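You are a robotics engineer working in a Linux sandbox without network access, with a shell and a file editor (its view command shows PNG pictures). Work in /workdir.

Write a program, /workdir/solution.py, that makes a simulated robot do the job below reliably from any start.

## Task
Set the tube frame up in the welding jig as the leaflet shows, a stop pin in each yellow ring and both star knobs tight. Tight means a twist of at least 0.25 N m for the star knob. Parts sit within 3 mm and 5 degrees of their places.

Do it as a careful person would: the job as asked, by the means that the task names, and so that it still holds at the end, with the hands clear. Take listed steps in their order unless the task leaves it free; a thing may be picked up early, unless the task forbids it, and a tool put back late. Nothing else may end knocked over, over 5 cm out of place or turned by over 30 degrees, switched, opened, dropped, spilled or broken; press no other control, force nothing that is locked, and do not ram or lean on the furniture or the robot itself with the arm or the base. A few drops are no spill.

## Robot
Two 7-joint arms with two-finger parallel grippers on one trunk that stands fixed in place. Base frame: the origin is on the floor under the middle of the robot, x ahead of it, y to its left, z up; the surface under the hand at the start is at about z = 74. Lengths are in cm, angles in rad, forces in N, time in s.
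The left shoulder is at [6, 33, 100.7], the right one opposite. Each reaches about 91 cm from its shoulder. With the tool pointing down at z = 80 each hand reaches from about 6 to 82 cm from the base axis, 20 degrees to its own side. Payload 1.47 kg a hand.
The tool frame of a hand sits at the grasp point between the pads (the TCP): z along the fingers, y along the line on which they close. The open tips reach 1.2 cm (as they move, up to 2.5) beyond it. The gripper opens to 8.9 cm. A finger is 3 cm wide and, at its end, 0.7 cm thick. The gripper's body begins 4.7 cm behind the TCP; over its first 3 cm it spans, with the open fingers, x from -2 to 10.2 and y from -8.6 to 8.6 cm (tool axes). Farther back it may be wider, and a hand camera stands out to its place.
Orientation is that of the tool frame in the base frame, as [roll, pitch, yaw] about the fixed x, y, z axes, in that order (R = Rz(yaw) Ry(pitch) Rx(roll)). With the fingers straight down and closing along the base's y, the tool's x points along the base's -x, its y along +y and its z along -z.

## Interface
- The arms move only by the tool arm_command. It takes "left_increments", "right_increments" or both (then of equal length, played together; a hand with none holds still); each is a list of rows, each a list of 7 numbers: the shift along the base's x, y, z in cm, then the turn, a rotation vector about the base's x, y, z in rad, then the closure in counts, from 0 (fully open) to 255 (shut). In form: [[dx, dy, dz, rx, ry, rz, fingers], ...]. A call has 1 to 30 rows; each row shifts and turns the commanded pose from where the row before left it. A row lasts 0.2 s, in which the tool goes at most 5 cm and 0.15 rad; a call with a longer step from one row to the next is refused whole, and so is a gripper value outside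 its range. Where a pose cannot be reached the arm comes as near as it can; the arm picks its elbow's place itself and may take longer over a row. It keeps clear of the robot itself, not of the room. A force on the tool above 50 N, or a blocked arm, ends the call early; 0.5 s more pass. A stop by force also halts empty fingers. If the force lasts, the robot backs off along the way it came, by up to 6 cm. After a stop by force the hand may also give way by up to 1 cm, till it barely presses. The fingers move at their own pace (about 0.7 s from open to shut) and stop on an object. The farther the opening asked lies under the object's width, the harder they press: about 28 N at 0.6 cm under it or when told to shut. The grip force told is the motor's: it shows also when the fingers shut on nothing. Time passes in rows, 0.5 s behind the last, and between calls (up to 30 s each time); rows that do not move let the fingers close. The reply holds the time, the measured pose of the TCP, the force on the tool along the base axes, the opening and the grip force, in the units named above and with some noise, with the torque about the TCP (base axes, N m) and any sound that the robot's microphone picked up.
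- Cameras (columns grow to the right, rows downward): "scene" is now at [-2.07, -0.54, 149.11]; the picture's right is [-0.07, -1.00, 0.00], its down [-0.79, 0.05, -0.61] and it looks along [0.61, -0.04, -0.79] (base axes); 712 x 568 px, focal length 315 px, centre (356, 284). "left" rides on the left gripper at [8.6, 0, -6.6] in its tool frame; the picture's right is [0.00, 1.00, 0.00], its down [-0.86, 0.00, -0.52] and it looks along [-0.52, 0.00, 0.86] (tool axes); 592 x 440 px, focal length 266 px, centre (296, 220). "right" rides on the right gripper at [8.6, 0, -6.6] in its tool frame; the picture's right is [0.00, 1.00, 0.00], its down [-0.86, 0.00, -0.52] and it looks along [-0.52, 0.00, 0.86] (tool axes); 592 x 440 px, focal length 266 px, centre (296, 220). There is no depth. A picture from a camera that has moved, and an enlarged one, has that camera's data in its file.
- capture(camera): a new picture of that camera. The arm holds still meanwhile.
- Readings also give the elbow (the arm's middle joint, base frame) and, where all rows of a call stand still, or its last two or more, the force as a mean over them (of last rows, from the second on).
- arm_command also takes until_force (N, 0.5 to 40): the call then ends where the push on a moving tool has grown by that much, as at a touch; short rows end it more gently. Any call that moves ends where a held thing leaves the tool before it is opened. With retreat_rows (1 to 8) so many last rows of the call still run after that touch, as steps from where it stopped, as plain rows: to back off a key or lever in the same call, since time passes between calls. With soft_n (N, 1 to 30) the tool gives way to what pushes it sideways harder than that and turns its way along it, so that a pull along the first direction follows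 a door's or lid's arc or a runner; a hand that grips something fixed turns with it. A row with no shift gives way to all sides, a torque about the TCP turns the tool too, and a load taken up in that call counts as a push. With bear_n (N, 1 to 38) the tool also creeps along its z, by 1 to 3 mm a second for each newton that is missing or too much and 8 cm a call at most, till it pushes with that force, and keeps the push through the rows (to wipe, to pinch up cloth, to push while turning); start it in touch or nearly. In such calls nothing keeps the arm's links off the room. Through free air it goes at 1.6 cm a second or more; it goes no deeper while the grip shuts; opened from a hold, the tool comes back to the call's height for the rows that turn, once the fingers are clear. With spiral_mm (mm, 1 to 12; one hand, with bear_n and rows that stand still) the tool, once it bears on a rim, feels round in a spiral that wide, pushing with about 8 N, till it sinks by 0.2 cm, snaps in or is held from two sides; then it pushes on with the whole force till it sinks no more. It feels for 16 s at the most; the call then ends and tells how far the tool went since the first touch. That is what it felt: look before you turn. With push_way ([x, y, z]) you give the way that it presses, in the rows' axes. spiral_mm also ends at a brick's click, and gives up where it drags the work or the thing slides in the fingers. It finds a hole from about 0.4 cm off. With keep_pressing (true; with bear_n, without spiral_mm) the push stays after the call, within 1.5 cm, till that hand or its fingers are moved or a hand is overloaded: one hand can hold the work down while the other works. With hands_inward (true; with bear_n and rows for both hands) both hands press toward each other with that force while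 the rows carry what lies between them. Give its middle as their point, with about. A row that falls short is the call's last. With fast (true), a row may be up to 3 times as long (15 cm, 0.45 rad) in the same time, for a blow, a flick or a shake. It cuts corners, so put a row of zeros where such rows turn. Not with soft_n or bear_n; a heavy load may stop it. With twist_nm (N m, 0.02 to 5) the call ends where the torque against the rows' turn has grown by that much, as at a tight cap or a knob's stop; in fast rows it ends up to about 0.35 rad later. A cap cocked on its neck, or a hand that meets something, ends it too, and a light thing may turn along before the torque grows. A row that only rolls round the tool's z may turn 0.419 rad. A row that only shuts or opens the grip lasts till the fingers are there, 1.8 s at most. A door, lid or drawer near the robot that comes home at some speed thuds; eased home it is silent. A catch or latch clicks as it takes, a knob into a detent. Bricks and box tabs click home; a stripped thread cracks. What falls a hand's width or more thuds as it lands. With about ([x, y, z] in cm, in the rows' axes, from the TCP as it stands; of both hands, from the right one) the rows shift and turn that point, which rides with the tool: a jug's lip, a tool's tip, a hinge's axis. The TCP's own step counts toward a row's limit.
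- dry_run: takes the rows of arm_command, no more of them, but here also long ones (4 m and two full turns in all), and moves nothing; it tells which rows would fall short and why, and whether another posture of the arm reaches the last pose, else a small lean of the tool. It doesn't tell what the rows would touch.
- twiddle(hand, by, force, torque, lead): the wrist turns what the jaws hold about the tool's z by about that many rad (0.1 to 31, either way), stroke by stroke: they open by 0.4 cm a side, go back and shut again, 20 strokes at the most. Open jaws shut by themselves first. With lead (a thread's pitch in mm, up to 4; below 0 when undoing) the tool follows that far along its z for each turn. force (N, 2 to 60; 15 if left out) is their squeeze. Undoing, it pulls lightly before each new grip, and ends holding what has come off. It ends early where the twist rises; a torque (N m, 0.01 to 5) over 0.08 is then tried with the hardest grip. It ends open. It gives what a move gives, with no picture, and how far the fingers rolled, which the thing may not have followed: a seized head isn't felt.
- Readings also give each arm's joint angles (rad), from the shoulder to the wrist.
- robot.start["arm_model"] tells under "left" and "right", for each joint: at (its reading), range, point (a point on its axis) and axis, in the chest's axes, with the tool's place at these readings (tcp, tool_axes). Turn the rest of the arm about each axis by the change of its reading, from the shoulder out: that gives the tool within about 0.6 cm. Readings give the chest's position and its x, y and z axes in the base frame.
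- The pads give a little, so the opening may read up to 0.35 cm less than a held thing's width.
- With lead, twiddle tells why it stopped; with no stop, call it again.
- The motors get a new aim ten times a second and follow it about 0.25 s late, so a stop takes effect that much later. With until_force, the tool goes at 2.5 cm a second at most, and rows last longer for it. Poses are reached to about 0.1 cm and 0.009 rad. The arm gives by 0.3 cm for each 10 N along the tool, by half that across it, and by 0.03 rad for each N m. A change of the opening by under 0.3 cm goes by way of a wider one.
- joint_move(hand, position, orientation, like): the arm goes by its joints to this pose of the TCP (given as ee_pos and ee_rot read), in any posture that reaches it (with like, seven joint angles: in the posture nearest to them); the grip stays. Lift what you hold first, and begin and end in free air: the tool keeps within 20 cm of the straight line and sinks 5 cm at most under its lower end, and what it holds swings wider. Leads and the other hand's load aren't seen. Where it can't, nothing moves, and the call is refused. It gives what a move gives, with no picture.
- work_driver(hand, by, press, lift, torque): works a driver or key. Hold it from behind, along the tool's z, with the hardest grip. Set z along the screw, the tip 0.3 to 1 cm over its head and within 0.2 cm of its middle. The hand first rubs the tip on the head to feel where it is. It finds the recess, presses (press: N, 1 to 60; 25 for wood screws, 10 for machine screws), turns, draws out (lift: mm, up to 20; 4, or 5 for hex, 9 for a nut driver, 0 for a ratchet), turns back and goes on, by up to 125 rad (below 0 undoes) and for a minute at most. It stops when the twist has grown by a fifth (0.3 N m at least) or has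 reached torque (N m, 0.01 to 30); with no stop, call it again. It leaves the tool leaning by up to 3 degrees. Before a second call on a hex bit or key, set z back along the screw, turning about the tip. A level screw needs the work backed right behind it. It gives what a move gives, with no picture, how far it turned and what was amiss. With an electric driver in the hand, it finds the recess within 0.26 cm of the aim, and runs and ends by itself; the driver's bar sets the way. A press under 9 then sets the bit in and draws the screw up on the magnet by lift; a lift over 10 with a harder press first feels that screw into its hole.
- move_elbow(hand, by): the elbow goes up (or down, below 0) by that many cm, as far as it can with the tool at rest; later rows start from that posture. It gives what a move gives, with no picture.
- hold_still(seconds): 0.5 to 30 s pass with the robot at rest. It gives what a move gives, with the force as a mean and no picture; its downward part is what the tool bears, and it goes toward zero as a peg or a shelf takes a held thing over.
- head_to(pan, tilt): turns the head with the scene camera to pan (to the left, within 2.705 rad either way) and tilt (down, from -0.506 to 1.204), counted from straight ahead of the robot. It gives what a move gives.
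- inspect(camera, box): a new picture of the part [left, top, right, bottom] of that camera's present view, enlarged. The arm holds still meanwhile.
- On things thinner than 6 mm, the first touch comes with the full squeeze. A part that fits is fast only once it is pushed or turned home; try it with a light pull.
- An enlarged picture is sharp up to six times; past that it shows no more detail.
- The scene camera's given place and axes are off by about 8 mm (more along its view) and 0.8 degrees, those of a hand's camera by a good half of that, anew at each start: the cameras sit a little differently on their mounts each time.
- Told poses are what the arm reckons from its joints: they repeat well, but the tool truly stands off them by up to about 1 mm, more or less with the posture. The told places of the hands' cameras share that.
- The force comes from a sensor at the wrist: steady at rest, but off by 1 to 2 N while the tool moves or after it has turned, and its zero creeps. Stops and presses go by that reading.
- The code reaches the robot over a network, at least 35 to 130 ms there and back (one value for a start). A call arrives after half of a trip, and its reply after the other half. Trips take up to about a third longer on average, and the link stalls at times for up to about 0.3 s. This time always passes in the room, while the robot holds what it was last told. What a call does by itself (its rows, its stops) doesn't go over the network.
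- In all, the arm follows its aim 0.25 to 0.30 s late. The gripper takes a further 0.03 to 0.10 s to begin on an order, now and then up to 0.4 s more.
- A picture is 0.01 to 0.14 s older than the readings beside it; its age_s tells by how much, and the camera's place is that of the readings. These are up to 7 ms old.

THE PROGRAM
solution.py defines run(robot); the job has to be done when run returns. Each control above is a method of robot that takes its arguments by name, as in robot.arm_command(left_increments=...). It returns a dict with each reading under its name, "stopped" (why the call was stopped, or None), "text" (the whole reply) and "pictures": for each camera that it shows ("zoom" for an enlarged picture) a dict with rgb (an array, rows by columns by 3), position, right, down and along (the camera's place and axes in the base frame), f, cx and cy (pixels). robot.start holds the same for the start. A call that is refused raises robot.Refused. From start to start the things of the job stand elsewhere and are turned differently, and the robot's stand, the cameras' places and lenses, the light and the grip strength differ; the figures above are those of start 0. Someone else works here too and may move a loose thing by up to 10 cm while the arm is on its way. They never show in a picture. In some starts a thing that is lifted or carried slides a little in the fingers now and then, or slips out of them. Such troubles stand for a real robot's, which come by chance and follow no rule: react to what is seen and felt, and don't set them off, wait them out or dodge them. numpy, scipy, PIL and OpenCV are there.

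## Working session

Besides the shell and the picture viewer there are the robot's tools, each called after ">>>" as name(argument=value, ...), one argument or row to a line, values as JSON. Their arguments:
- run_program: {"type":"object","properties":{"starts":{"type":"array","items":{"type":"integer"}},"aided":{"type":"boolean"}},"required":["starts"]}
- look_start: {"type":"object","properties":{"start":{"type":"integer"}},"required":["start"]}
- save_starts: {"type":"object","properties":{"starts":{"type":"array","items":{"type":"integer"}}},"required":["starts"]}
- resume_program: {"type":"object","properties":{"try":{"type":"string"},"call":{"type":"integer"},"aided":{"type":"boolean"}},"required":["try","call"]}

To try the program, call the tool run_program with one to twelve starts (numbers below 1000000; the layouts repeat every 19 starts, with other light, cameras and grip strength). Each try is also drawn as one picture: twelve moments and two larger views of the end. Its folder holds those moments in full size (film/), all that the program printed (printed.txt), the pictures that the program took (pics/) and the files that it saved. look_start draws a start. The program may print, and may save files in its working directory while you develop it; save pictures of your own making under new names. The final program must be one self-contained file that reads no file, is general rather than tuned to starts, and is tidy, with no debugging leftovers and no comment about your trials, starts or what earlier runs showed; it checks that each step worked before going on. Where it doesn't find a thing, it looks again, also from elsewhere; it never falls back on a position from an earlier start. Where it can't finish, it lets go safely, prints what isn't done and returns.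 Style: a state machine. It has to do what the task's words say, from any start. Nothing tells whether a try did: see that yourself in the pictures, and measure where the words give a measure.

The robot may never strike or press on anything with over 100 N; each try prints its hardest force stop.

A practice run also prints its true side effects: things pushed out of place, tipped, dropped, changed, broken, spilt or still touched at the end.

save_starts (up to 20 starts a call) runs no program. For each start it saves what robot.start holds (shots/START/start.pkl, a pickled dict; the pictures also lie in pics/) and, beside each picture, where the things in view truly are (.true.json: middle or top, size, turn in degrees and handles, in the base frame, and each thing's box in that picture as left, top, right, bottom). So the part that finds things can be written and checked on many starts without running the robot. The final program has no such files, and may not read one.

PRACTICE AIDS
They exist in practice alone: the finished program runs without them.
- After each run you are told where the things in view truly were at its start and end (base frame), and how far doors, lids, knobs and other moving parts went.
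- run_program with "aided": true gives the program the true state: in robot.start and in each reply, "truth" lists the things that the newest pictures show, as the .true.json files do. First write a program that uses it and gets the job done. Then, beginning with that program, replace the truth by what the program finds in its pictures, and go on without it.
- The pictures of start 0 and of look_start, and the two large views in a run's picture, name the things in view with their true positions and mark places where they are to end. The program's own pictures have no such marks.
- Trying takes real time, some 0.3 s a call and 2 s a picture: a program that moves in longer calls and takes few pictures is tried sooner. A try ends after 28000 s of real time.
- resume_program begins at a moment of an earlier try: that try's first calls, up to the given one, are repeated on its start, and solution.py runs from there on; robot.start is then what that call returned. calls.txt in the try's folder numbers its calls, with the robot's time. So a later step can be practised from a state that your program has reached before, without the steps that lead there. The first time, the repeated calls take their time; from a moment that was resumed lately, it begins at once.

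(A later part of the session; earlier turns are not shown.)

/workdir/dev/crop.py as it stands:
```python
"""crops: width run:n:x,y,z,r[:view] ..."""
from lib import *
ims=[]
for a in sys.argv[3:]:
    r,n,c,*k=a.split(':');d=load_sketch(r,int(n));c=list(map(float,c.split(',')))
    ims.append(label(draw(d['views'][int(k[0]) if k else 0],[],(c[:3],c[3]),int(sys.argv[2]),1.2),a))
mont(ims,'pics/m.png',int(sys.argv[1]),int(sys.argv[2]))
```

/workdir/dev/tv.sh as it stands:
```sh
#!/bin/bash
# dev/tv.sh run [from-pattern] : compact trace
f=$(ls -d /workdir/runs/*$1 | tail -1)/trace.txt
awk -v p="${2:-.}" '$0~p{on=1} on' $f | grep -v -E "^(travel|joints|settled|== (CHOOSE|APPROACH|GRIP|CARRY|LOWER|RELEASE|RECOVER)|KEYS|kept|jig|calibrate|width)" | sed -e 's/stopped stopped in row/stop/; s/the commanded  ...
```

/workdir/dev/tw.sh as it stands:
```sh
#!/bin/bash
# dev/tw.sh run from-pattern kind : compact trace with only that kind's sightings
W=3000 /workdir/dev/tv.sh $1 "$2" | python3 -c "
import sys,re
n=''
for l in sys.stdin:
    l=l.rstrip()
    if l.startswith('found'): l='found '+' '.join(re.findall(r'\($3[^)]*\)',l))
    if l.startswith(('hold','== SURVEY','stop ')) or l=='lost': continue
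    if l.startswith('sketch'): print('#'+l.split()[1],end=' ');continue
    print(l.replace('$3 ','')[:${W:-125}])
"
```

>>> run_program(
  starts=[57,58,59,60,61,62,63,64,65],
)

```text
start 57: the program ran to its end; ended at 1964 s after 840 calls; force stops 0; side effects: none; picture: runs/028_start57/film.png
truly, at the start (base frame, cm): stop pin middle [42.5, 5.5, 76.0], turned 10.0 degrees; stop pin middle [37.1, 14.6, 76.0], turned -99.0 degrees; stop pin middle [70.5, 38.0, 76.0], turned -51.0 degrees; stop pin middle [37.8, 24.3, 76.0], turned -113.0 degrees; stop pin middle [59.5, 17.4, 76.0], turned 120.0 degrees; stop pin middle [88.6, 20.1, 76.0], turned 47.0 degrees; stop pin middle [36.9, 1.4, 76.0], turned -2.0 degrees; stop pin middle [51.4, 16.6, 75.2], turned -180.0 degrees; stop pin middle [81.4, 25.4, 76.0], turned -40.0 degrees; stop pin middle [76.1, 2.1, 76.0], turned 140.0 degrees; long mitred tube middle [54.8, -30.9, 75.2], turned 4.0 degrees; short mitred tube middle [56.9, -43.5, 75.2], turned 16.0 degrees; clamp bar middle [57.5, 32.5, 74.6], turned -90.0 degrees; long mitred tube middle [64.6, -36.4, 75.2], turned 0.0 degrees; short mitred tube middle [51.6, -56.8, 75.2], turned -130.0 degrees; clamp bar middle [44.7, 44.3, 74.6], turned -157.0 degrees
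truly, at the end (base frame, cm): stop pin middle [51.5, 7.0, 77.0], turned 11.0 degrees; stop pin middle [51.5, -18.0, 77.0], turned -145.0 degrees; stop pin middle [66.5, 12.0, 77.0], turned -64.0 degrees; stop pin middle [61.5, -3.0, 77.0], turned 34.0 degrees; stop pin middle [56.5, -23.0, 77.0], turned -12.0 degrees; stop pin middle [56.5, 12.0, 77.0], turned -11.0 degrees; stop pin middle [71.5, -18.0, 77.0], turned -34.0 degrees; stop pin middle [66.5, -23.0, 77.0], turned -79.0 degrees; stop pin middle [71.5, 7.0, 77.0], turned -59.0 degrees; stop pin middle [61.5, -8.0, 77.0], turned 101.0 degrees; long mitred tube middle [54.0, -5.5, 78.4], turned -90.0 degrees; short mitred tube middle [61.5, -20.6, 78.4], turned 0.0 degrees; clamp bar middle [61.5, 2.0, 80.3], turned -90.0 degrees; long mitred tube middle [69.0, -5.5, 78.4], turned 90.0 degrees; short mitred tube middle [61.5, 9.5, 78.4], turned -180.0 degrees; clamp bar middle [61.5, -13.0, 80.3], turned -90.0 degrees
carry: TEST DROP stop pin[-28.80 17.36 5.63]
carry: TEST DROP stop pin[-2.02 4.94 9.86]
carry: TEST DROP short tube[0.34 -16.02 7.19]
lower: the short tube does not go into its place
carry: TEST DROP cross tube[-1.97 -6.33 10.19]
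carry: TEST DROP clamp bar[-3.22 31.99 4.99]
carry: TEST DROP star knob[6.61 16.38 7.27]
real 3624 clock 1963.7 moves 39

start 58: the program ran to its end; ended at 1929 s after 791 calls; force stops 0; side effects: none; picture: runs/028_start58/film.png
truly, at the start (base frame, cm): stop pin middle [66.6, 46.6, 76.0], turned 142.0 degrees; stop pin middle [65.2, 38.2, 76.0], turned 105.0 degrees; stop pin middle [72.5, 16.0, 76.0], turned -72.0 degrees; stop pin middle [41.7, 9.4, 76.1], turned -139.0 degrees; stop pin middle [35.7, 3.4, 76.0], turned 12.0 degrees; stop pin middle [47.1, 3.3, 76.0], turned -41.0 degrees; stop pin middle [88.8, 24.3, 76.0], turned 35.0 degrees; stop pin middle [77.4, 15.5, 76.0], turned -120.0 degrees; stop pin middle [72.2, 36.2, 76.0], turned -81.0 degrees; stop pin middle [42.7, 18.0, 76.0], turned 134.0 degrees; long mitred tube middle [66.1, -30.2, 75.2], turned 0.0 degrees; short mitred tube middle [64.5, -43.0, 75.2], turned 171.0 degrees; clamp bar middle [56.1, 32.2, 74.6], turned -95.0 degrees; long mitred tube middle [63.0, -36.8, 75.2], turned -1.0 degrees; short mitred tube middle [47.3, -52.5, 75.2], turned 74.0 degrees; clamp bar middle [49.4, 44.3, 74.6], turned -101.0 degrees
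truly, at the end (base frame, cm): stop pin middle [56.5, 12.0, 77.0], turned 93.0 degrees; stop pin middle [66.5, 12.0, 77.0], turned 85.0 degrees; stop pin middle [51.5, 7.0, 77.0], turned -14.0 degrees; stop pin middle [56.5, -23.0, 77.0], turned 117.0 degrees; stop pin middle [66.5, -23.0, 77.0], turned -19.0 degrees; stop pin middle [61.5, -8.0, 77.0], turned 175.0 degrees; stop pin middle [61.5, -3.0, 77.0], turned -149.0 degrees; stop pin middle [51.5, -18.0, 77.0], turned 99.0 degrees; long mitred tube middle [69.0, -5.5, 78.4], turned 90.0 degrees; short mitred tube middle [61.5, 9.6, 78.4], turned -180.0 degrees; clamp bar middle [61.5, -13.0, 80.3], turned -90.0 degrees; long mitred tube middle [54.0, -5.5, 78.4], turned -90.0 degrees; short mitred tube middle [61.5, -20.4, 78.4], turned -180.0 degrees; clamp bar middle [61.6, 2.0, 80.3], turned -90.0 degrees; square-cut tube middle [61.5, -5.4, 78.4], turned 0.0 degrees; star knob middle [61.5, -13.0, 82.1], turned -107.0 degrees
carry: the left arm was stopped: stopped in row 1 (left hand): the held thing left the tool; the commanded pose is now the measured one
carry: TEST DROP stop pin[-3.30 12.74 6.25]
grip: the right arm was stopped: stopped in row 7 (right hand): the held thing left the tool; the commanded pose is now the measured one
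carry: the right arm was stopped: stopped in row 9 (right hand): the held thing left the tool; the commanded pose is now the measured one
carry: TEST DROP short tube[-11.64 -41.40 4.40]
carry: TEST DROP clamp bar[-4.39 6.86 10.27]
carry: TEST DROP star knob[13.36 22.04 5.83]
real 3540 clock 1927.9 moves 34

start 59: the program ran to its end; ended at 1958 s after 795 calls; force stops 0; side effects: none; picture: runs/028_start59/film.png
truly, at the start (base frame, cm): stop pin middle [40.6, 0.5, 76.0], turned 24.0 degrees; stop pin middle [36.7, 21.3, 76.0], turned -64.0 degrees; stop pin middle [44.3, 30.4, 76.0], turned -41.0 degrees; stop pin middle [67.5, 11.9, 76.0], turned 93.0 degrees; stop pin middle [67.6, 43.3, 76.0], turned -91.0 degrees; stop pin middle [43.7, -23.4, 76.0], turned -60.0 degrees; stop pin middle [75.4, 35.4, 76.0], turned -105.0 degrees; stop pin middle [75.4, -1.8, 76.0], turned -152.0 degrees; stop pin middle [29.3, 9.6, 76.0], turned -161.0 degrees; stop pin middle [76.3, 12.0, 76.0], turned -143.0 degrees; long mitred tube middle [62.2, -35.7, 75.2], turned -3.0 degrees; short mitred tube middle [60.5, -48.2, 75.2], turned -3.0 degrees; clamp bar middle [58.5, 27.2, 74.6], turned -88.0 degrees; long mitred tube middle [61.0, -42.0, 75.2], turned 2.0 degrees; short mitred tube middle [48.4, -59.2, 75.2], turned 137.0 degrees; clamp bar middle [57.5, 33.3, 74.6], turned -90.0 degrees
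truly, at the end (base frame, cm): stop pin middle [56.5, -28.0, 77.0], turned -19.0 degrees; stop pin middle [56.5, 7.1, 77.0], turned -69.0 degrees; stop pin middle [66.5, 7.1, 77.0], turned 162.0 degrees; stop pin middle [61.5, -7.9, 77.0], turned 99.0 degrees; stop pin middle [51.5, -23.0, 77.0], turned -61.0 degrees; stop pin middle [71.5, 2.0, 77.0], turned -108.0 degrees; stop pin middle [51.5, 2.0, 77.0], turned 11.0 degrees; stop pin middle [66.5, -27.9, 77.0], turned 143.0 degrees; stop pin middle [61.5, -13.0, 77.0], turned 157.0 degrees; long mitred tube middle [54.0, -10.5, 78.4], turned -90.0 degrees; short mitred tube middle [61.5, -25.5, 78.4], turned -180.0 degrees; clamp bar middle [61.6, -3.0, 80.3], turned -90.0 degrees; long mitred tube middle [69.0, -10.5, 78.4], turned 90.0 degrees; short mitred tube middle [61.5, 4.5, 78.4], turned -180.0 degrees; clamp bar middle [61.5, -18.0, 80.3], turned -90.0 degrees; square-cut tube middle [61.5, -10.5, 78.4], turned 180.0 degrees
carry: TEST DROP stop pin[-10.57 17.95 5.78]
carry: TEST DROP stop pin[9.56 13.63 8.54]
carry: the right arm fell short
carry: TEST DROP long tube[-3.45 -12.63 6.21]
carry: TEST DROP short tube[-0.60 -28.17 4.89]
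carry: TEST DROP clamp bar[-2.38 29.28 6.00]
carry: TEST DROP star knob[6.36 15.27 7.86]
real 4007 clock 1957.2 moves 35

start 60: the program ran to its end; ended at 2217 s after 883 calls; force stops 0; side effects: none; picture: runs/028_start60/film.png
truly, at the start (base frame, cm): stop pin middle [51.1, 10.9, 76.0], turned 93.0 degrees; stop pin middle [36.1, -11.1, 76.0], turned 105.0 degrees; stop pin middle [62.9, 11.4, 76.0], turned -119.0 degrees; stop pin middle [74.7, 22.3, 75.1], turned 90.0 degrees; stop pin middle [80.3, 12.4, 76.0], turned -110.0 degrees; stop pin middle [44.2, 15.8, 76.0], turned 67.0 degrees; stop pin middle [34.8, -2.0, 76.0], turned -145.0 degrees; stop pin middle [75.8, -9.4, 76.0], turned -22.0 degrees; stop pin middle [39.4, 34.5, 76.0], turned -157.0 degrees; stop pin middle [39.7, 0.4, 76.0], turned -12.0 degrees; long mitred tube middle [62.7, -34.4, 75.2], turned -3.0 degrees; short mitred tube middle [47.6, -58.9, 75.2], turned 24.0 degrees; clamp bar middle [59.3, 29.2, 74.6], turned -84.0 degrees; long mitred tube middle [63.2, -40.6, 75.2], turned -2.0 degrees; short mitred tube middle [71.5, -59.8, 75.2], turned 135.0 degrees; clamp bar middle [60.6, 41.2, 74.6], turned 135.0 degrees
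truly, at the end (base frame, cm): stop pin middle [56.5, -28.0, 77.0], turned -139.0 degrees; stop pin middle [61.5, -13.0, 77.0], turned 12.0 degrees; stop pin middle [71.5, 2.0, 77.0], turned 177.0 degrees; stop pin middle [61.5, -7.9, 77.0], turned 94.0 degrees; stop pin middle [51.5, -23.0, 77.0], turned 71.0 degrees; stop pin middle [56.5, 7.1, 77.0], turned 71.0 degrees; stop pin middle [51.5, 2.0, 77.0], turned 29.0 degrees; stop pin middle [66.5, 7.1, 77.0], turned 169.0 degrees; stop pin middle [66.5, -28.0, 77.0], turned -56.0 degrees; long mitred tube middle [54.0, -10.5, 78.4], turned -90.0 degrees; short mitred tube middle [61.6, -25.4, 78.4], turned 0.0 degrees; clamp bar middle [61.5, -3.0, 80.3], turned -90.0 degrees; long mitred tube middle [69.0, -10.5, 78.4], turned 90.0 degrees; short mitred tube middle [61.6, 4.6, 78.4], turned -180.0 degrees; clamp bar middle [61.4, -18.0, 80.3], turned 90.0 degrees; square-cut tube middle [61.4, -10.5, 78.4], turned 180.0 degrees
carry: the right arm was stopped: stopped in row 11 (right hand): the held thing left the tool; the commanded pose is now the measured one
grip: the left arm was stopped: stopped in row 8 (left hand): the held thing left the tool; the commanded pose is now the measured one
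carry: TEST DROP stop pin[14.27 17.89 5.90]
carry: TEST DROP stop pin[-9.91 14.46 8.61]
grip: the right arm was stopped: stopped in row 7 (right hand): the held thing left the tool; the commanded pose is now the measured one
grip: the left arm was stopped: stopped in row 7 (left hand): the held thing left the tool; the commanded pose is now the measured one
carry: TEST DROP long tube[-4.08 -9.44 7.97]
carry: TEST DROP short tube[6.85 -31.29 4.94]
carry: TEST DROP cross tube[3.20 -23.67 4.72]
grip: the fingers shut to 0.0 cm, which is not the star knob
carry: TEST DROP star knob[10.50 12.61 8.25]
real 4324 clock 2215.7 moves 40

start 61: the program ran to its end; ended at 1881 s after 761 calls; force stops 0; side effects: none; picture: runs/028_start61/film.png
truly, at the start (base frame, cm): stop pin middle [73.7, 17.7, 75.2], turned -8.0 degrees; stop pin middle [43.9, 25.4, 76.0], turned 172.0 degrees; stop pin middle [50.1, 48.6, 76.0], turned 66.0 degrees; stop pin middle [48.6, 39.1, 76.0], turned 108.0 degrees; stop pin middle [57.3, 16.8, 75.2], turned 0.0 degrees; stop pin middle [77.8, 25.1, 76.0], turned 153.0 degrees; stop pin middle [69.3, 35.7, 76.0], turned 144.0 degrees; stop pin middle [34.0, 9.6, 76.0], turned -176.0 degrees; stop pin middle [62.6, 15.9, 76.0], turned -28.0 degrees; stop pin middle [77.8, 15.1, 76.0], turned -142.0 degrees; long mitred tube middle [59.2, -29.0, 75.2], turned -7.0 degrees; short mitred tube middle [43.0, -2.5, 75.2], turned -104.0 degrees; clamp bar middle [42.6, 32.9, 74.6], turned -85.0 degrees; long mitred tube middle [58.6, -35.8, 75.2], turned 1.0 degrees; short mitred tube middle [60.7, -51.5, 75.2], turned 109.0 degrees; clamp bar middle [69.3, 40.6, 74.6], turned 87.0 degrees
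truly, at the end (base frame, cm): stop pin middle [66.5, -23.0, 77.0], turned -11.0 degrees; stop pin middle [66.5, 12.1, 77.0], turned 177.0 degrees; stop pin middle [56.5, 12.0, 77.0], turned 26.0 degrees; stop pin middle [56.5, -23.0, 77.0], turned -43.0 degrees; stop pin middle [61.5, -3.0, 77.0], turned 9.0 degrees; stop pin middle [61.5, -7.9, 77.0], turned 102.0 degrees; stop pin middle [51.5, 7.0, 77.0], turned 117.0 degrees; stop pin middle [71.5, -18.0, 77.0], turned 139.0 degrees; stop pin middle [51.5, -17.9, 77.0], turned 15.0 degrees; stop pin middle [71.5, 7.0, 77.0], turned -139.0 degrees; long mitred tube middle [53.9, -5.5, 78.4], turned -90.0 degrees; short mitred tube middle [61.5, 9.6, 78.4], turned -180.0 degrees; clamp bar middle [61.6, 1.9, 80.3], turned -90.0 degrees; long mitred tube middle [69.0, -5.4, 78.4], turned 90.0 degrees; short mitred tube middle [61.5, -20.5, 78.4], turned 0.0 degrees; clamp bar middle [61.6, -13.0, 80.3], turned 90.0 degrees
carry: TEST DROP stop pin[-7.26 26.39 5.58]
carry: TEST DROP stop pin[-4.69 1.69 6.55]
carry: TEST DROP short tube[-5.06 11.90 7.07]
carry: TEST DROP cross tube[-0.51 -4.00 9.74]
carry: TEST DROP clamp bar[2.82 30.37 5.77]
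carry: TEST DROP star knob[-0.26 11.40 9.69]
real 3802 clock 1880.2 moves 32

start 62: the program ran to its end; ended at 1700 s after 705 calls; force stops 0; side effects: none; picture: runs/028_start62/film.png
truly, at the start (base frame, cm): stop pin middle [80.7, 20.9, 76.0], turned -99.0 degrees; stop pin middle [54.4, 16.8, 75.2], turned 0.0 degrees; stop pin middle [69.0, 41.8, 76.0], turned 159.0 degrees; stop pin middle [40.4, 22.9, 76.0], turned -48.0 degrees; stop pin middle [89.1, 21.4, 76.0], turned -136.0 degrees; stop pin middle [50.8, 45.1, 76.0], turned -19.0 degrees; stop pin middle [41.4, 9.2, 76.0], turned 45.0 degrees; stop pin middle [45.2, 31.5, 76.0], turned 156.0 degrees; stop pin middle [38.0, 1.5, 76.0], turned 15.0 degrees; stop pin middle [68.9, 16.3, 76.0], turned 160.0 degrees; long mitred tube middle [61.2, -29.1, 75.2], turned -3.0 degrees; short mitred tube middle [36.6, -44.9, 75.2], turned 152.0 degrees; clamp bar middle [59.1, 31.8, 74.6], turned -87.0 degrees; long mitred tube middle [65.5, -36.5, 75.2], turned 0.0 degrees; short mitred tube middle [54.2, -52.2, 75.2], turned 39.0 degrees; clamp bar middle [40.3, 44.6, 74.6], turned -15.0 degrees
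truly, at the end (base frame, cm): stop pin middle [56.5, -23.0, 77.0], turned -126.0 degrees; stop pin middle [61.5, -8.0, 77.0], turned 175.0 degrees; stop pin middle [61.5, -2.9, 77.0], turned 49.0 degrees; stop pin middle [71.5, -18.0, 77.0], turned -144.0 degrees; stop pin middle [66.5, 12.1, 77.0], turned -64.0 degrees; stop pin middle [51.5, -18.0, 77.0], turned 34.0 degrees; stop pin middle [51.5, 7.1, 77.0], turned 126.0 degrees; stop pin middle [56.5, 12.0, 77.0], turned 26.0 degrees; stop pin middle [66.5, -23.0, 77.0], turned -79.0 degrees; long mitred tube middle [69.1, -5.5, 78.4], turned 90.0 degrees; short mitred tube middle [61.5, 9.5, 78.4], turned -180.0 degrees; clamp bar middle [61.6, -12.9, 80.3], turned 90.0 degrees; long mitred tube middle [53.9, -5.4, 78.4], turned 90.0 degrees; short mitred tube middle [61.5, -20.4, 78.4], turned 0.0 degrees; clamp bar middle [61.5, 1.9, 80.3], turned -90.0 degrees; square-cut tube middle [61.5, -5.4, 78.4], turned 0.0 degrees
carry: TEST DROP stop pin[0.19 0.32 7.79]
carry: TEST DROP stop pin[1.64 3.82 9.91]
carry: TEST DROP long tube[5.23 -19.69 6.31]
carry: TEST DROP cross tube[5.53 -27.92 4.52]
carry: TEST DROP clamp bar[-18.78 45.38 4.53]
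carry: TEST DROP star knob[10.51 0.10 8.16]
real 3246 clock 1699.7 moves 32

start 63: the program ran to its end; ended at 2039 s after 836 calls; force stops 0; side effects: none; picture: runs/028_start63/film.png
truly, at the start (base frame, cm): stop pin middle [39.5, 16.4, 76.0], turned 30.0 degrees; stop pin middle [45.0, -1.9, 76.0], turned -98.0 degrees; stop pin middle [39.0, 10.1, 76.0], turned -22.0 degrees; stop pin middle [43.5, 5.8, 76.0], turned 15.0 degrees; stop pin middle [37.8, 27.4, 76.0], turned 177.0 degrees; stop pin middle [75.7, -5.6, 76.0], turned -135.0 degrees; stop pin middle [89.5, 26.9, 76.0], turned -65.0 degrees; stop pin middle [43.3, 25.2, 76.0], turned -127.0 degrees; stop pin middle [73.3, 37.2, 76.0], turned 60.0 degrees; stop pin middle [78.1, 20.9, 76.0], turned -90.0 degrees; long mitred tube middle [70.9, -30.4, 75.2], turned 179.0 degrees; short mitred tube middle [57.0, -42.1, 75.2], turned 0.0 degrees; clamp bar middle [61.3, 31.9, 74.6], turned -86.0 degrees; long mitred tube middle [59.9, -37.3, 75.2], turned 0.0 degrees; short mitred tube middle [50.8, -48.2, 75.2], turned -9.0 degrees; clamp bar middle [58.8, 46.0, 74.6], turned 92.0 degrees
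truly, at the end (base frame, cm): stop pin middle [56.5, -23.0, 77.0], turned -11.0 degrees; stop pin middle [51.5, 7.0, 77.0], turned -18.0 degrees; stop pin middle [51.5, -18.0, 77.0], turned 75.0 degrees; stop pin middle [61.5, -8.0, 77.0], turned -173.0 degrees; stop pin middle [61.5, -3.0, 77.0], turned -76.0 degrees; stop pin middle [71.5, 7.0, 77.0], turned -126.0 degrees; stop pin middle [66.5, 12.0, 77.0], turned -127.0 degrees; stop pin middle [56.5, 12.0, 77.0], turned 49.0 degrees; stop pin middle [66.5, -23.0, 77.0], turned 100.0 degrees; long mitred tube middle [54.0, -5.6, 78.4], turned -90.0 degrees; short mitred tube middle [61.5, 9.5, 78.4], turned -180.0 degrees; clamp bar middle [61.5, 2.0, 80.3], turned -90.0 degrees; long mitred tube middle [69.0, -5.5, 78.4], turned 90.0 degrees; short mitred tube middle [61.5, -20.6, 78.4], turned 0.0 degrees; clamp bar middle [61.5, -13.0, 80.3], turned 90.0 degrees; square-cut tube middle [61.4, -5.4, 78.4], turned -179.0 degrees
grip: the right arm was stopped: stopped in row 8 (right hand): the held thing left the tool; the commanded pose is now the measured one
carry: TEST DROP stop pin[-12.57 12.74 7.77]
carry: TEST DROP stop pin[12.04 18.00 6.27]
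carry: TEST DROP long tube[-5.22 -3.31 9.99]
carry: TEST DROP short tube[-1.33 2.51 8.69]
approach: the short tube is not where it was seen
approach: the short tube is not where it was seen
approach: the short tube is not where it was seen
carry: TEST DROP clamp bar[1.87 31.24 5.06]
carry: TEST DROP star knob[20.74 18.41 9.09]
real 4045 clock 2038.2 moves 37

start 64: the program ran to its end; ended at 1771 s after 752 calls; force stops 0; side effects: none; picture: runs/028_start64/film.png
truly, at the start (base frame, cm): stop pin middle [73.6, 36.9, 76.0], turned -92.0 degrees; stop pin middle [40.2, 5.3, 76.0], turned -74.0 degrees; stop pin middle [40.7, 19.3, 76.0], turned -165.0 degrees; stop pin middle [40.3, 0.9, 76.0], turned 100.0 degrees; stop pin middle [46.9, 9.6, 76.0], turned 65.0 degrees; stop pin middle [46.1, 19.6, 76.0], turned 171.0 degrees; stop pin middle [46.5, 3.9, 76.0], turned 31.0 degrees; stop pin middle [75.6, 8.7, 76.0], turned 160.0 degrees; stop pin middle [81.7, 29.1, 76.0], turned -29.0 degrees; stop pin middle [66.5, 12.0, 77.0], turned -55.0 degrees; long mitred tube middle [49.0, -22.8, 75.2], turned -5.0 degrees; short mitred tube middle [51.1, -36.2, 75.2], turned 6.0 degrees; clamp bar middle [58.3, 36.6, 74.6], turned -92.0 degrees; long mitred tube middle [56.1, -30.3, 75.2], turned -1.0 degrees; short mitred tube middle [56.6, -43.8, 75.2], turned 2.0 degrees; clamp bar middle [52.6, 43.3, 74.6], turned -92.0 degrees
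truly, at the end (base frame, cm): stop pin middle [51.5, 12.0, 77.0], turned -118.0 degrees; stop pin middle [56.5, -18.0, 77.0], turned -128.0 degrees; stop pin middle [66.5, -18.0, 77.0], turned 151.0 degrees; stop pin middle [61.5, 2.1, 77.0], turned 146.0 degrees; stop pin middle [51.5, -13.0, 77.0], turned 147.0 degrees; stop pin middle [61.5, -2.9, 77.0], turned 145.0 degrees; stop pin middle [56.5, 17.0, 77.0], turned 149.0 degrees; stop pin middle [71.5, 12.1, 77.0], turned -48.0 degrees; stop pin middle [66.5, 17.1, 77.0], turned -70.0 degrees; long mitred tube middle [54.0, -0.5, 78.4], turned -90.0 degrees; short mitred tube middle [61.6, 14.5, 78.4], turned -180.0 degrees; clamp bar middle [61.5, -8.0, 80.3], turned -90.0 degrees; long mitred tube middle [69.0, -0.5, 78.4], turned 90.0 degrees; short mitred tube middle [61.5, -15.4, 78.4], turned 0.0 degrees; clamp bar middle [61.5, 7.0, 80.3], turned -90.0 degrees; square-cut tube middle [61.5, -0.5, 78.4], turned -180.0 degrees
carry: TEST DROP stop pin[-3.08 -1.09 5.90]
grip: the fingers shut to 0.0 cm, which is not the stop pin
carry: TEST DROP stop pin[-2.06 16.39 6.59]
carry: TEST DROP long tube[-10.08 -5.94 6.30]
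carry: TEST DROP cross tube[7.60 -29.62 4.53]
carry: TEST DROP clamp bar[-5.79 30.84 5.78]
carry: TEST DROP star knob[-0.94 46.93 5.15]
real 3223 clock 1769.5 moves 34

start 65: the program ran to its end; ended at 2140 s after 874 calls; force stops 0; side effects: none; picture: runs/028_start65/film.png
truly, at the start (base frame, cm): stop pin middle [43.2, 15.3, 75.2], turned -103.0 degrees; stop pin middle [74.6, 10.2, 76.0], turned -165.0 degrees; stop pin middle [60.4, 38.2, 76.0], turned -127.0 degrees; stop pin middle [49.9, 7.3, 75.2], turned 180.0 degrees; stop pin middle [31.9, 4.9, 76.0], turned 69.0 degrees; stop pin middle [48.2, 36.5, 76.0], turned 95.0 degrees; stop pin middle [63.3, 16.5, 76.8], turned -90.0 degrees; stop pin middle [69.8, 6.8, 75.2], turned -2.0 degrees; stop pin middle [87.5, 10.1, 76.0], turned -93.0 degrees; stop pin middle [69.3, 26.4, 76.0], turned 133.0 degrees; long mitred tube middle [47.7, -39.2, 75.2], turned 0.0 degrees; short mitred tube middle [56.1, -52.9, 75.2], turned 1.0 degrees; clamp bar middle [48.2, 22.6, 74.6], turned -86.0 degrees; long mitred tube middle [73.0, -45.9, 75.2], turned -8.0 degrees; short mitred tube middle [48.4, -65.2, 75.2], turned 94.0 degrees; clamp bar middle [55.5, 27.9, 74.6], turned -88.0 degrees
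truly, at the end (base frame, cm): stop pin middle [56.5, -33.0, 77.0], turned -32.0 degrees; stop pin middle [71.5, -3.0, 77.0], turned -173.0 degrees; stop pin middle [66.5, 2.1, 77.0], turned -152.0 degrees; stop pin middle [61.5, -18.0, 77.0], turned -167.0 degrees; stop pin middle [66.5, -33.0, 77.0], turned 13.0 degrees; stop pin middle [56.5, 2.1, 77.0], turned 71.0 degrees; stop pin middle [51.5, -3.0, 77.0], turned -121.0 degrees; stop pin middle [71.5, -28.0, 77.0], turned 120.0 degrees; stop pin middle [51.5, -28.0, 77.0], turned -146.0 degrees; stop pin middle [61.5, -13.0, 77.0], turned 79.0 degrees; long mitred tube middle [68.9, -15.5, 78.4], turned 91.0 degrees; short mitred tube middle [61.5, -30.5, 78.4], turned 0.0 degrees; clamp bar middle [61.5, -23.0, 80.3], turned -90.0 degrees; long mitred tube middle [54.0, -15.5, 78.4], turned -90.0 degrees; short mitred tube middle [61.4, -0.4, 78.4], turned -180.0 degrees; clamp bar middle [61.4, -7.9, 80.3], turned -90.0 degrees
carry: TEST DROP stop pin[5.27 -9.00 9.57]
approach: the stop pin is not where it was seen
approach: the stop pin is not where it was seen
approach: the stop pin is not where it was seen
approach: the stop pin is not where it was seen
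carry: TEST DROP stop pin[0.12 -4.31 8.77]
carry: TEST DROP long tube[-8.86 -5.37 6.31]
carry: TEST DROP cross tube[1.05 -32.75 4.66]
carry: TEST DROP clamp bar[-7.46 2.08 8.64]
carry: TEST DROP star knob[2.48 -5.51 11.09]
real 4096 clock 2139.8 moves 42
```

```bash
cd /workdir; for s in 57 58 59 60 61 62 63 64 65; do echo -n "$s: "; grep -A3 "rose to the torque" runs/028_start$s/trace.txt | grep -c "rose to"; grep "^knob" runs/028_start$s/trace.txt | awk '{printf "%s ",$4}'; echo; done; dev/tw.sh 028_start65 "TEST DROP stop pin.5.27" "stop pin" | head -32; echo; dev/tw.sh 028_start63 "TEST DROP short" "short tube" | head -28
```

```text
57: 2
0.01 -0.76 0.01 -0.76 
58: 2
-0.01 -0.73 0.01 -0.75 
59: 2
-0.03 -0.75 0.02 -0.75 
60: 2
0.01 -0.75 0.01 -0.75 
61: 2
0.03 -0.77 0.01 -0.75 
62: 2
0.01 -0.76 0.04 -0.76 
63: 2
0.02 -0.76 0.01 -0.76 
64: 2
-0.11 -0.75 0.01 -0.75 
65: 2
0.02 -0.76 0.01 -0.75 
!! carry: TEST DROP stop pin[5.27 -9.00 9.57]
#33 found ([8.27 22.13 -2.00] -0.02 0.55) ([18.10 5.84 -1.23] 0.75 0.35)
move right 13.49 True [18.10 5.84 -1.23] [0.67 0 0.75] to [10 -12.50 -0.10] [0 0 1.00]
doubtful 0.21 0.14
#34 around [18.10 5.84 -1.23] ([19.69 7.77 -1.81] [1.00 0 0.03] 0.31)
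examined [1.55 2.31 -2.45 -0.17 53.08 -0.41] 0.36 0.24 1.15
#35 !! approach: the is not where it was seen
#36 found ([8.27 22.13 -2.00] -0.02 0.55) ([-12.15 -19.29 1.32] 0.44 0.35)
move right 7.20 True [-12.15 -19.29 1.32] [-0.01 -0.90 0.44] to [10 -12.50 -0.10] [0 0 1.00]
doubtful 0.19 0.13
#37 around [-12.15 -19.29 1.32] ([-12.83 -22.46 0.45] [0 -0.99 0.12] 0.33)
examined [1.44 -1.25 -2.38 -5.58 -1.10 -2.42] 0.19 0.13 1.68
#38 !! approach: the is not where it was seen
#39 found ([8.27 22.13 -2.00] -0.02 0.54) ([-5.37 -18.50 2.95] 0.44 0.47)
move right 3.05 True [-5.37 -18.50 2.95] [0.01 -0.90 0.44] to [10 -12.50 -0.10] [0 0 1.00]
doubtful 0.28 0.19
#40 around [-5.37 -18.50 2.95]
examined [0.59 -0.12 -1.00 3.73 1.95 3.87] 0.28 0.19 1.98
#41 !! approach: the is not where it was seen
#42 found ([8.27 22.13 -2.00] -0.02 0.54) ([20.28 57.43 -0.16] -0.50 0.33)
move left 18.15 False [8.27 22.13 -2.00] [-0.01 -1.00 -0.02] to [-21.00 15.00 -2.07] [0 -1.00 0]
examined [0.09 -0.03 0.01 -0.07 0.03 -1.26] 0.74 0.49 1.25
#43 grip 17.89 (4.00 4.00) [-1.99 0 -0.20] [0 0.02 -1.00] [0 0 -1.00]
#44 lowered 0 stay -0.20 [0.20 -0.10 0.20] [-0.04 -0.04 0.04 0.07 0 0.04]
move left 11.92 False [-21.00 15.00 -2.07] [0 -1.00 0] to [-20 23.00 -1.10] [0 0 1.00]
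examined [-0.02 0.01 -0.01 0.38 0 -0.43] 0.62 0.41 2.00
#45 grip 11.94 (4.00 4.00) [-2.12 0.01 0.90] [0 0.51 -0.86] [0.43 0.75 -0.50]
#46 lowered 0 stay -0.20 [0 0 -0.10] [0.05 -0.05 0.08 -0.16 0.10 -0.06]
move right 0.30 True [-20 23.00 -1.10] [0 0 1.00] to [10 -12.50 -0.10] [0 0 1.00]
examined [-0.02 -0.11 0 0 0 0] 0.70 0.47 1.00
#47 grip 0 (4.00 4.00) [0 0 1.99] [0 0 -1.00] [0 0 -1.00]
#48 lowered 0 stay 0.75 [0.10 0 -0.70] [0.02 -0.07 0.76 0.30 0.08 0]

!! carry: TEST DROP short tube[-1.33 2.51 8.69]
#61 found ([-1.85 -14.92 3.85] 0 0.45)
move right 21.76 False [-1.85 -14.92 3.85] [-0.01 1.00 0] to [-26.00 6.00 -1.64] [0 -0.58 0.82]
doubtful 0.30 0.09
#62 around [-1.85 -14.92 3.85]
examined [-0.24 0.60 0 0 0 -0.33] 0.30 0.09 1.80
#63 !! approach: the is not where it was seen
#64 found ([-2.93 4.80 3.42] -0.03 0.36)
move left 25.17 False [-2.93 4.80 3.42] [0.65 0.76 -0.03] to [-24.00 4.00 -1.64] [-0.41 -0.41 0.82]
doubtful 0.26 0.15
#65 around [-2.93 4.80 3.42]
examined [0 0 0 0 0 -0.07] 0.26 0.15 1.82
#66 !! approach: the is not where it was seen
#67 found ([-1.85 -14.91 3.85] 0 0.35)
move right 24.88 False [-1.85 -14.91 3.85] [-0.01 1.00 0] to [-26.00 6.00 -1.64] [0 -0.58 0.82]
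doubtful 0.32 0.18
#68 around [-1.85 -14.91 3.85]
examined [-0.27 0.61 0 0 0 -0.08] 0.31 0.18 1.75
#69 !! approach: the is not where it was seen
#70 found 
== SEEK 1121.20
#71 around [15.00 8.00 -3.25]
#72 around [15.00 -12.00 -3.25] ([6.48 -14.97 3.85] [0.01 1.00 0] 0.42)
#73 around [0 25.00 -3.25]
#74 around [26.00 32.00 -3.25]
#75 around [5.00 50 -3.25]
#76 around [-24.00 42.00 -3.25]
#77 around [-5.00 0 -3.25] ([-1.15 3.31 2.94] [0.19 0.20 0.96] 0.48)
```

```bash
cd /workdir && dev/tw.sh 028_start63 "TEST DROP short" "short tube" | sed -n 29,44p;  dev/tw.sh 028_start65 "TEST DROP stop pin.5.27" "stop pin" | sed -n 33,52p; python3 dev/crop.py 2 640 028_start63:61:0,0,0,24 028_start65:33:5,-8,0,22
```

```text
#78 around [-26.00 0 -3.25]
#79 around [0 -27.00 -3.25]
#80 around [26.00 -32.00 -3.25]
#81 around [5.00 -48.00 -3.25]
#82 around [-24.00 -42.00 -3.25]
move left 5.13 True [-1.15 3.31 2.94] [0.19 0.20 0.96] to [0 15.00 1.15] [0 0 1.00]
examined [-0.08 0.40 -0.02 3.95 -19.80 4.75] 0.58 0.51 2.52
#83 move left 1.54 True [-1.23 3.71 2.92] [-0.17 0.13 0.98] to [0 15.00 1.15] [0 0 1.00]
examined [0 0.01 0.02 0.30 -0.55 0.15] 0.62 0.57 2.26
#84 grip 1.63 (4.10 4.10) [-1.50 0 1.58] [0.18 -0.13 -0.98] [0 0 -1.00]
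#85 lowered 0 stay -0.16 [0.80 0.20 0.60] [0 -0.06 0.02 -0.06 -0.08 0.17]
rests [0.03 -0.05 0.03 0 0 0.23] 0.68 0.64 1.32
#86 move cross tube right 1.85 True [5.52 -47.92 -2.00] [0 0 1.00] to [0 0 1.15] [0 0 1.00]
examined [-0.08 0.07 0 0 0 -0.02] 0.92 0.83 1.00
#87 grip 1.55 (4.10 4.10) [-3.40 0 1.58] [0 0 -1.00] [0 0 -1.00]
#88 lowered cross tube 0 stay -0.18 [-0.60 -0.30 2.70] [0 -0.04 0.03 0.15 0.23 0.21]
rests [0.02 -0.02 0.02 0 0 0] 0.75 0.50 1.57
#49 move left 21.94 False [20.28 57.43 -0.16] [0.01 -0.87 -0.50] to [-20 17.00 -2.07] [0 1.00 0]
doubtful 0.16 0.10
#50 around [20.28 57.43 -0.16]
examined [-0.85 -0.36 0.71 -7.27 -0.15 0.13] 0.16 0.10 2.00
#51 !! approach: the is not where it was seen
#52 found ([1.78 -7.68 2.04] 0.89 0.32)
move right 8.86 True [1.78 -7.68 2.04] [-0.30 0.33 0.89] to [0 -2.50 -0.10] [0 0 1.00]
doubtful 0.21 0.14
#53 around [1.78 -7.68 2.04] ([3.44 -8.07 1.02] [-0.95 0.20 0.25] 0.41)
examined [1.77 -0.40 -0.96 -12.92 -52.79 22.93] 0.56 0.38 2.00
#54 move right 6.50 True [3.55 -8.07 1.08] [-0.96 0.19 0.18] to [0 -2.50 -0.10] [0 0 1.00]
examined [0 -0.03 0.11 0.19 1.12 -0.13] 0.66 0.44 1.46
#55 grip 6.46 (4.00 4.00) [-1.32 0.06 2.29] [0.31 -0.06 -0.95] [0 0.87 -0.50]
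!! carry: TEST DROP stop pin[0.12 -4.31 8.77]
#56 found ([0.20 -3.06 1.02] 0.12 0.59)
move right 8.51 False [0.20 -3.06 1.02] [-0.45 0.88 0.12] to [-20 17.00 -1.10] [0 0 1.00]
examined [0.02 0.02 0 -0.11 -0.10 0.36] 0.68 0.45 2.00
#57 grip 8.22 (4.00 4.00) [-1.85 0 1.67] [0.18 -0.35 -0.92] [0.43 -0.75 -0.50]
#58 lowered 0 stay -0.20 [0 0.10 0.20] [0.07 -0.02 0.12 -0.08 -0.29 -0.09]
```

View /workdir/pics/m.png

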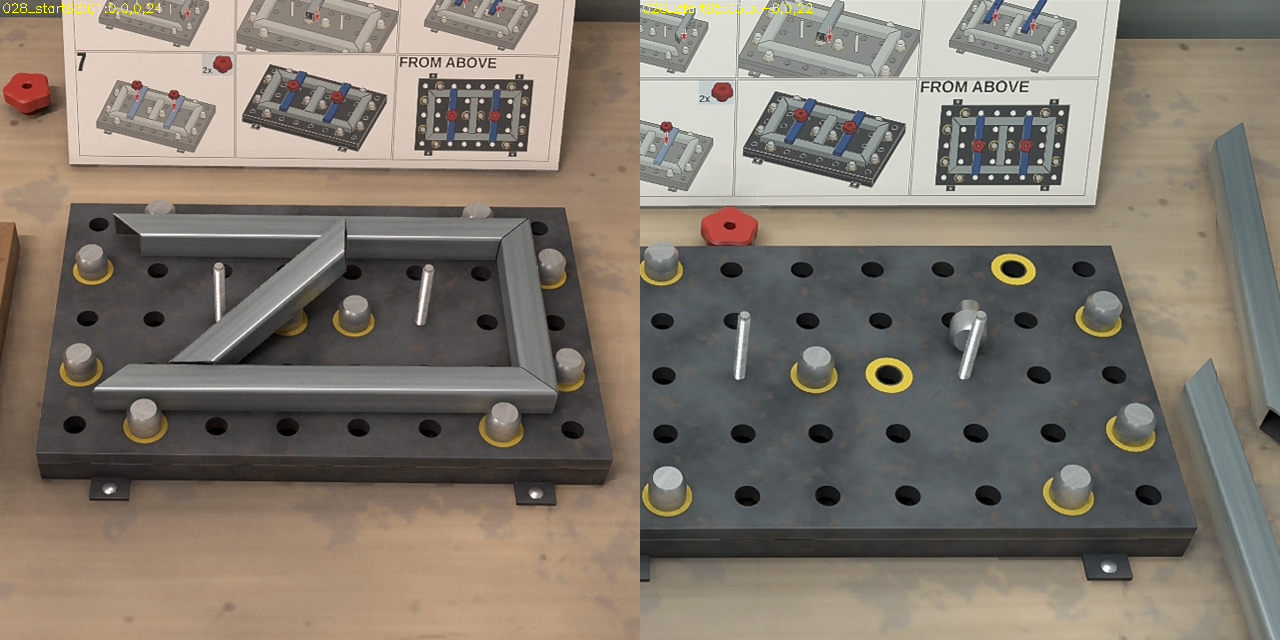

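```bash
cd /workdir && python3 dev/build.py final && awk 'length>120{print FILENAME": "FNR": "length}' solution.py; grep -n -i -E "trace|sketch|pickle|open\(|truth|start [0-9]|trial|debug|TODO|time\." solution.py; python3 -m pyflakes solution.py 2>&1 | head; grep -n "#" solution.py | grep -v -- "-----" | cut -c1-150
```

```text
2210 lines
solution.py: 1089: 121
python3.13: No module named pyflakes
23:# Geometry
193:        weights *= np.where(facing > 0, np.clip(facing / 0.15, 0.01, 1), 1)  # a face seen edge on is one line
205:# The things of the job.  Places are in the frame of the jig plate: origin in
206:# the middle of its top, x across it away from the robot, y along it.
222:SEAT = -0.1  # the plate's face, under the raised rings
271:    colour: tuple        # lowest and highest tones, counted from the bench top's
272:    spine: np.ndarray    # that colour shows at these points, raised by rise
274:    rests: list          # how it lies on level ground: rotation, and the yaw after which that repeats
275:    lodgings: list = ()  # how else it may come to lie among other things
345:# Pictures
349:ECHO = 0.25  # of a strong edge, this share is taken off the weaker ones beside it
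576:# Matching outlines to pictures
579:EDGE_WIDTH = 0.045  # how far an edge may lie off the outline and still count in full
580:STIFFNESS = 0.02    # the support that a move through its whole range has to gain
586:    support: float = 0.0  # share of the visible outline that lies on edges
587:    seen: float = 0.0     # share of the outline that is visible, summed over views
588:    ends: float = 0.0     # of a long thing, the support of the worse end
655:# Finding things
660:POSSIBLE, LIKELY, SURE, MEASURED = 0.33, 0.4, 0.5, 1.0  # what a thing's support says
668:    sight: tuple = (0, 0, 1)  # toward the camera that found it
786:        support *= 1.25  # upside down it has the same outline, and the faint edge of its hub besides
998:# The hand, and the ways in which it can hold each part
1002:PAD = 1.6            # half a pad's width
1003:WRIST_BACK = 24.7    # from the TCP back along the tool to the wrist's offset
1006:FOREARM_SKEW = 0.22  # of the axis about which it rolls
1007:ARM_LENGTH = 64.2    # from the shoulder to the wrist, nearly stretched
1194:# Choosing what to move, and how
1199:THREAD = 0.75  # a knob comes down so far as it is screwed on
1201:OPENING_SLACKS = ((1.6, 0.0), (0.9, 0.5), (0.5, 1.5))  # wider than the part by, price
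1203:# How a part can be put down to be taken afresh: turned so when let go, from so high, to come to lie so.
1449:# The robot
1686:# The state machine
1689:BENCH_HEIGHT = 74.0  # roughly; the hand cameras measure it
1690:# A mitred tube comes down so far aside along its y, and slides home between these heights.
1727:        self.phantoms = []     # sightings that a close look has disproved
1728:        self.used_stops = []   # where the present part has been put down on its way
1729:        self.doubted = []      # parts that seem to be in place, but need a close look
1731:        self.held = None       # the carried part's pose in the tool's frame
1732:        self.seat = None       # where that part is to be set down
1734:        self.surveyed = False  # nothing was touched since the last survey
1749:    # What is known
1787:    # Finding things
1877:    # Choosing
1910:    # Fetching
2020:    # Fitting
2170:    # Ending
```

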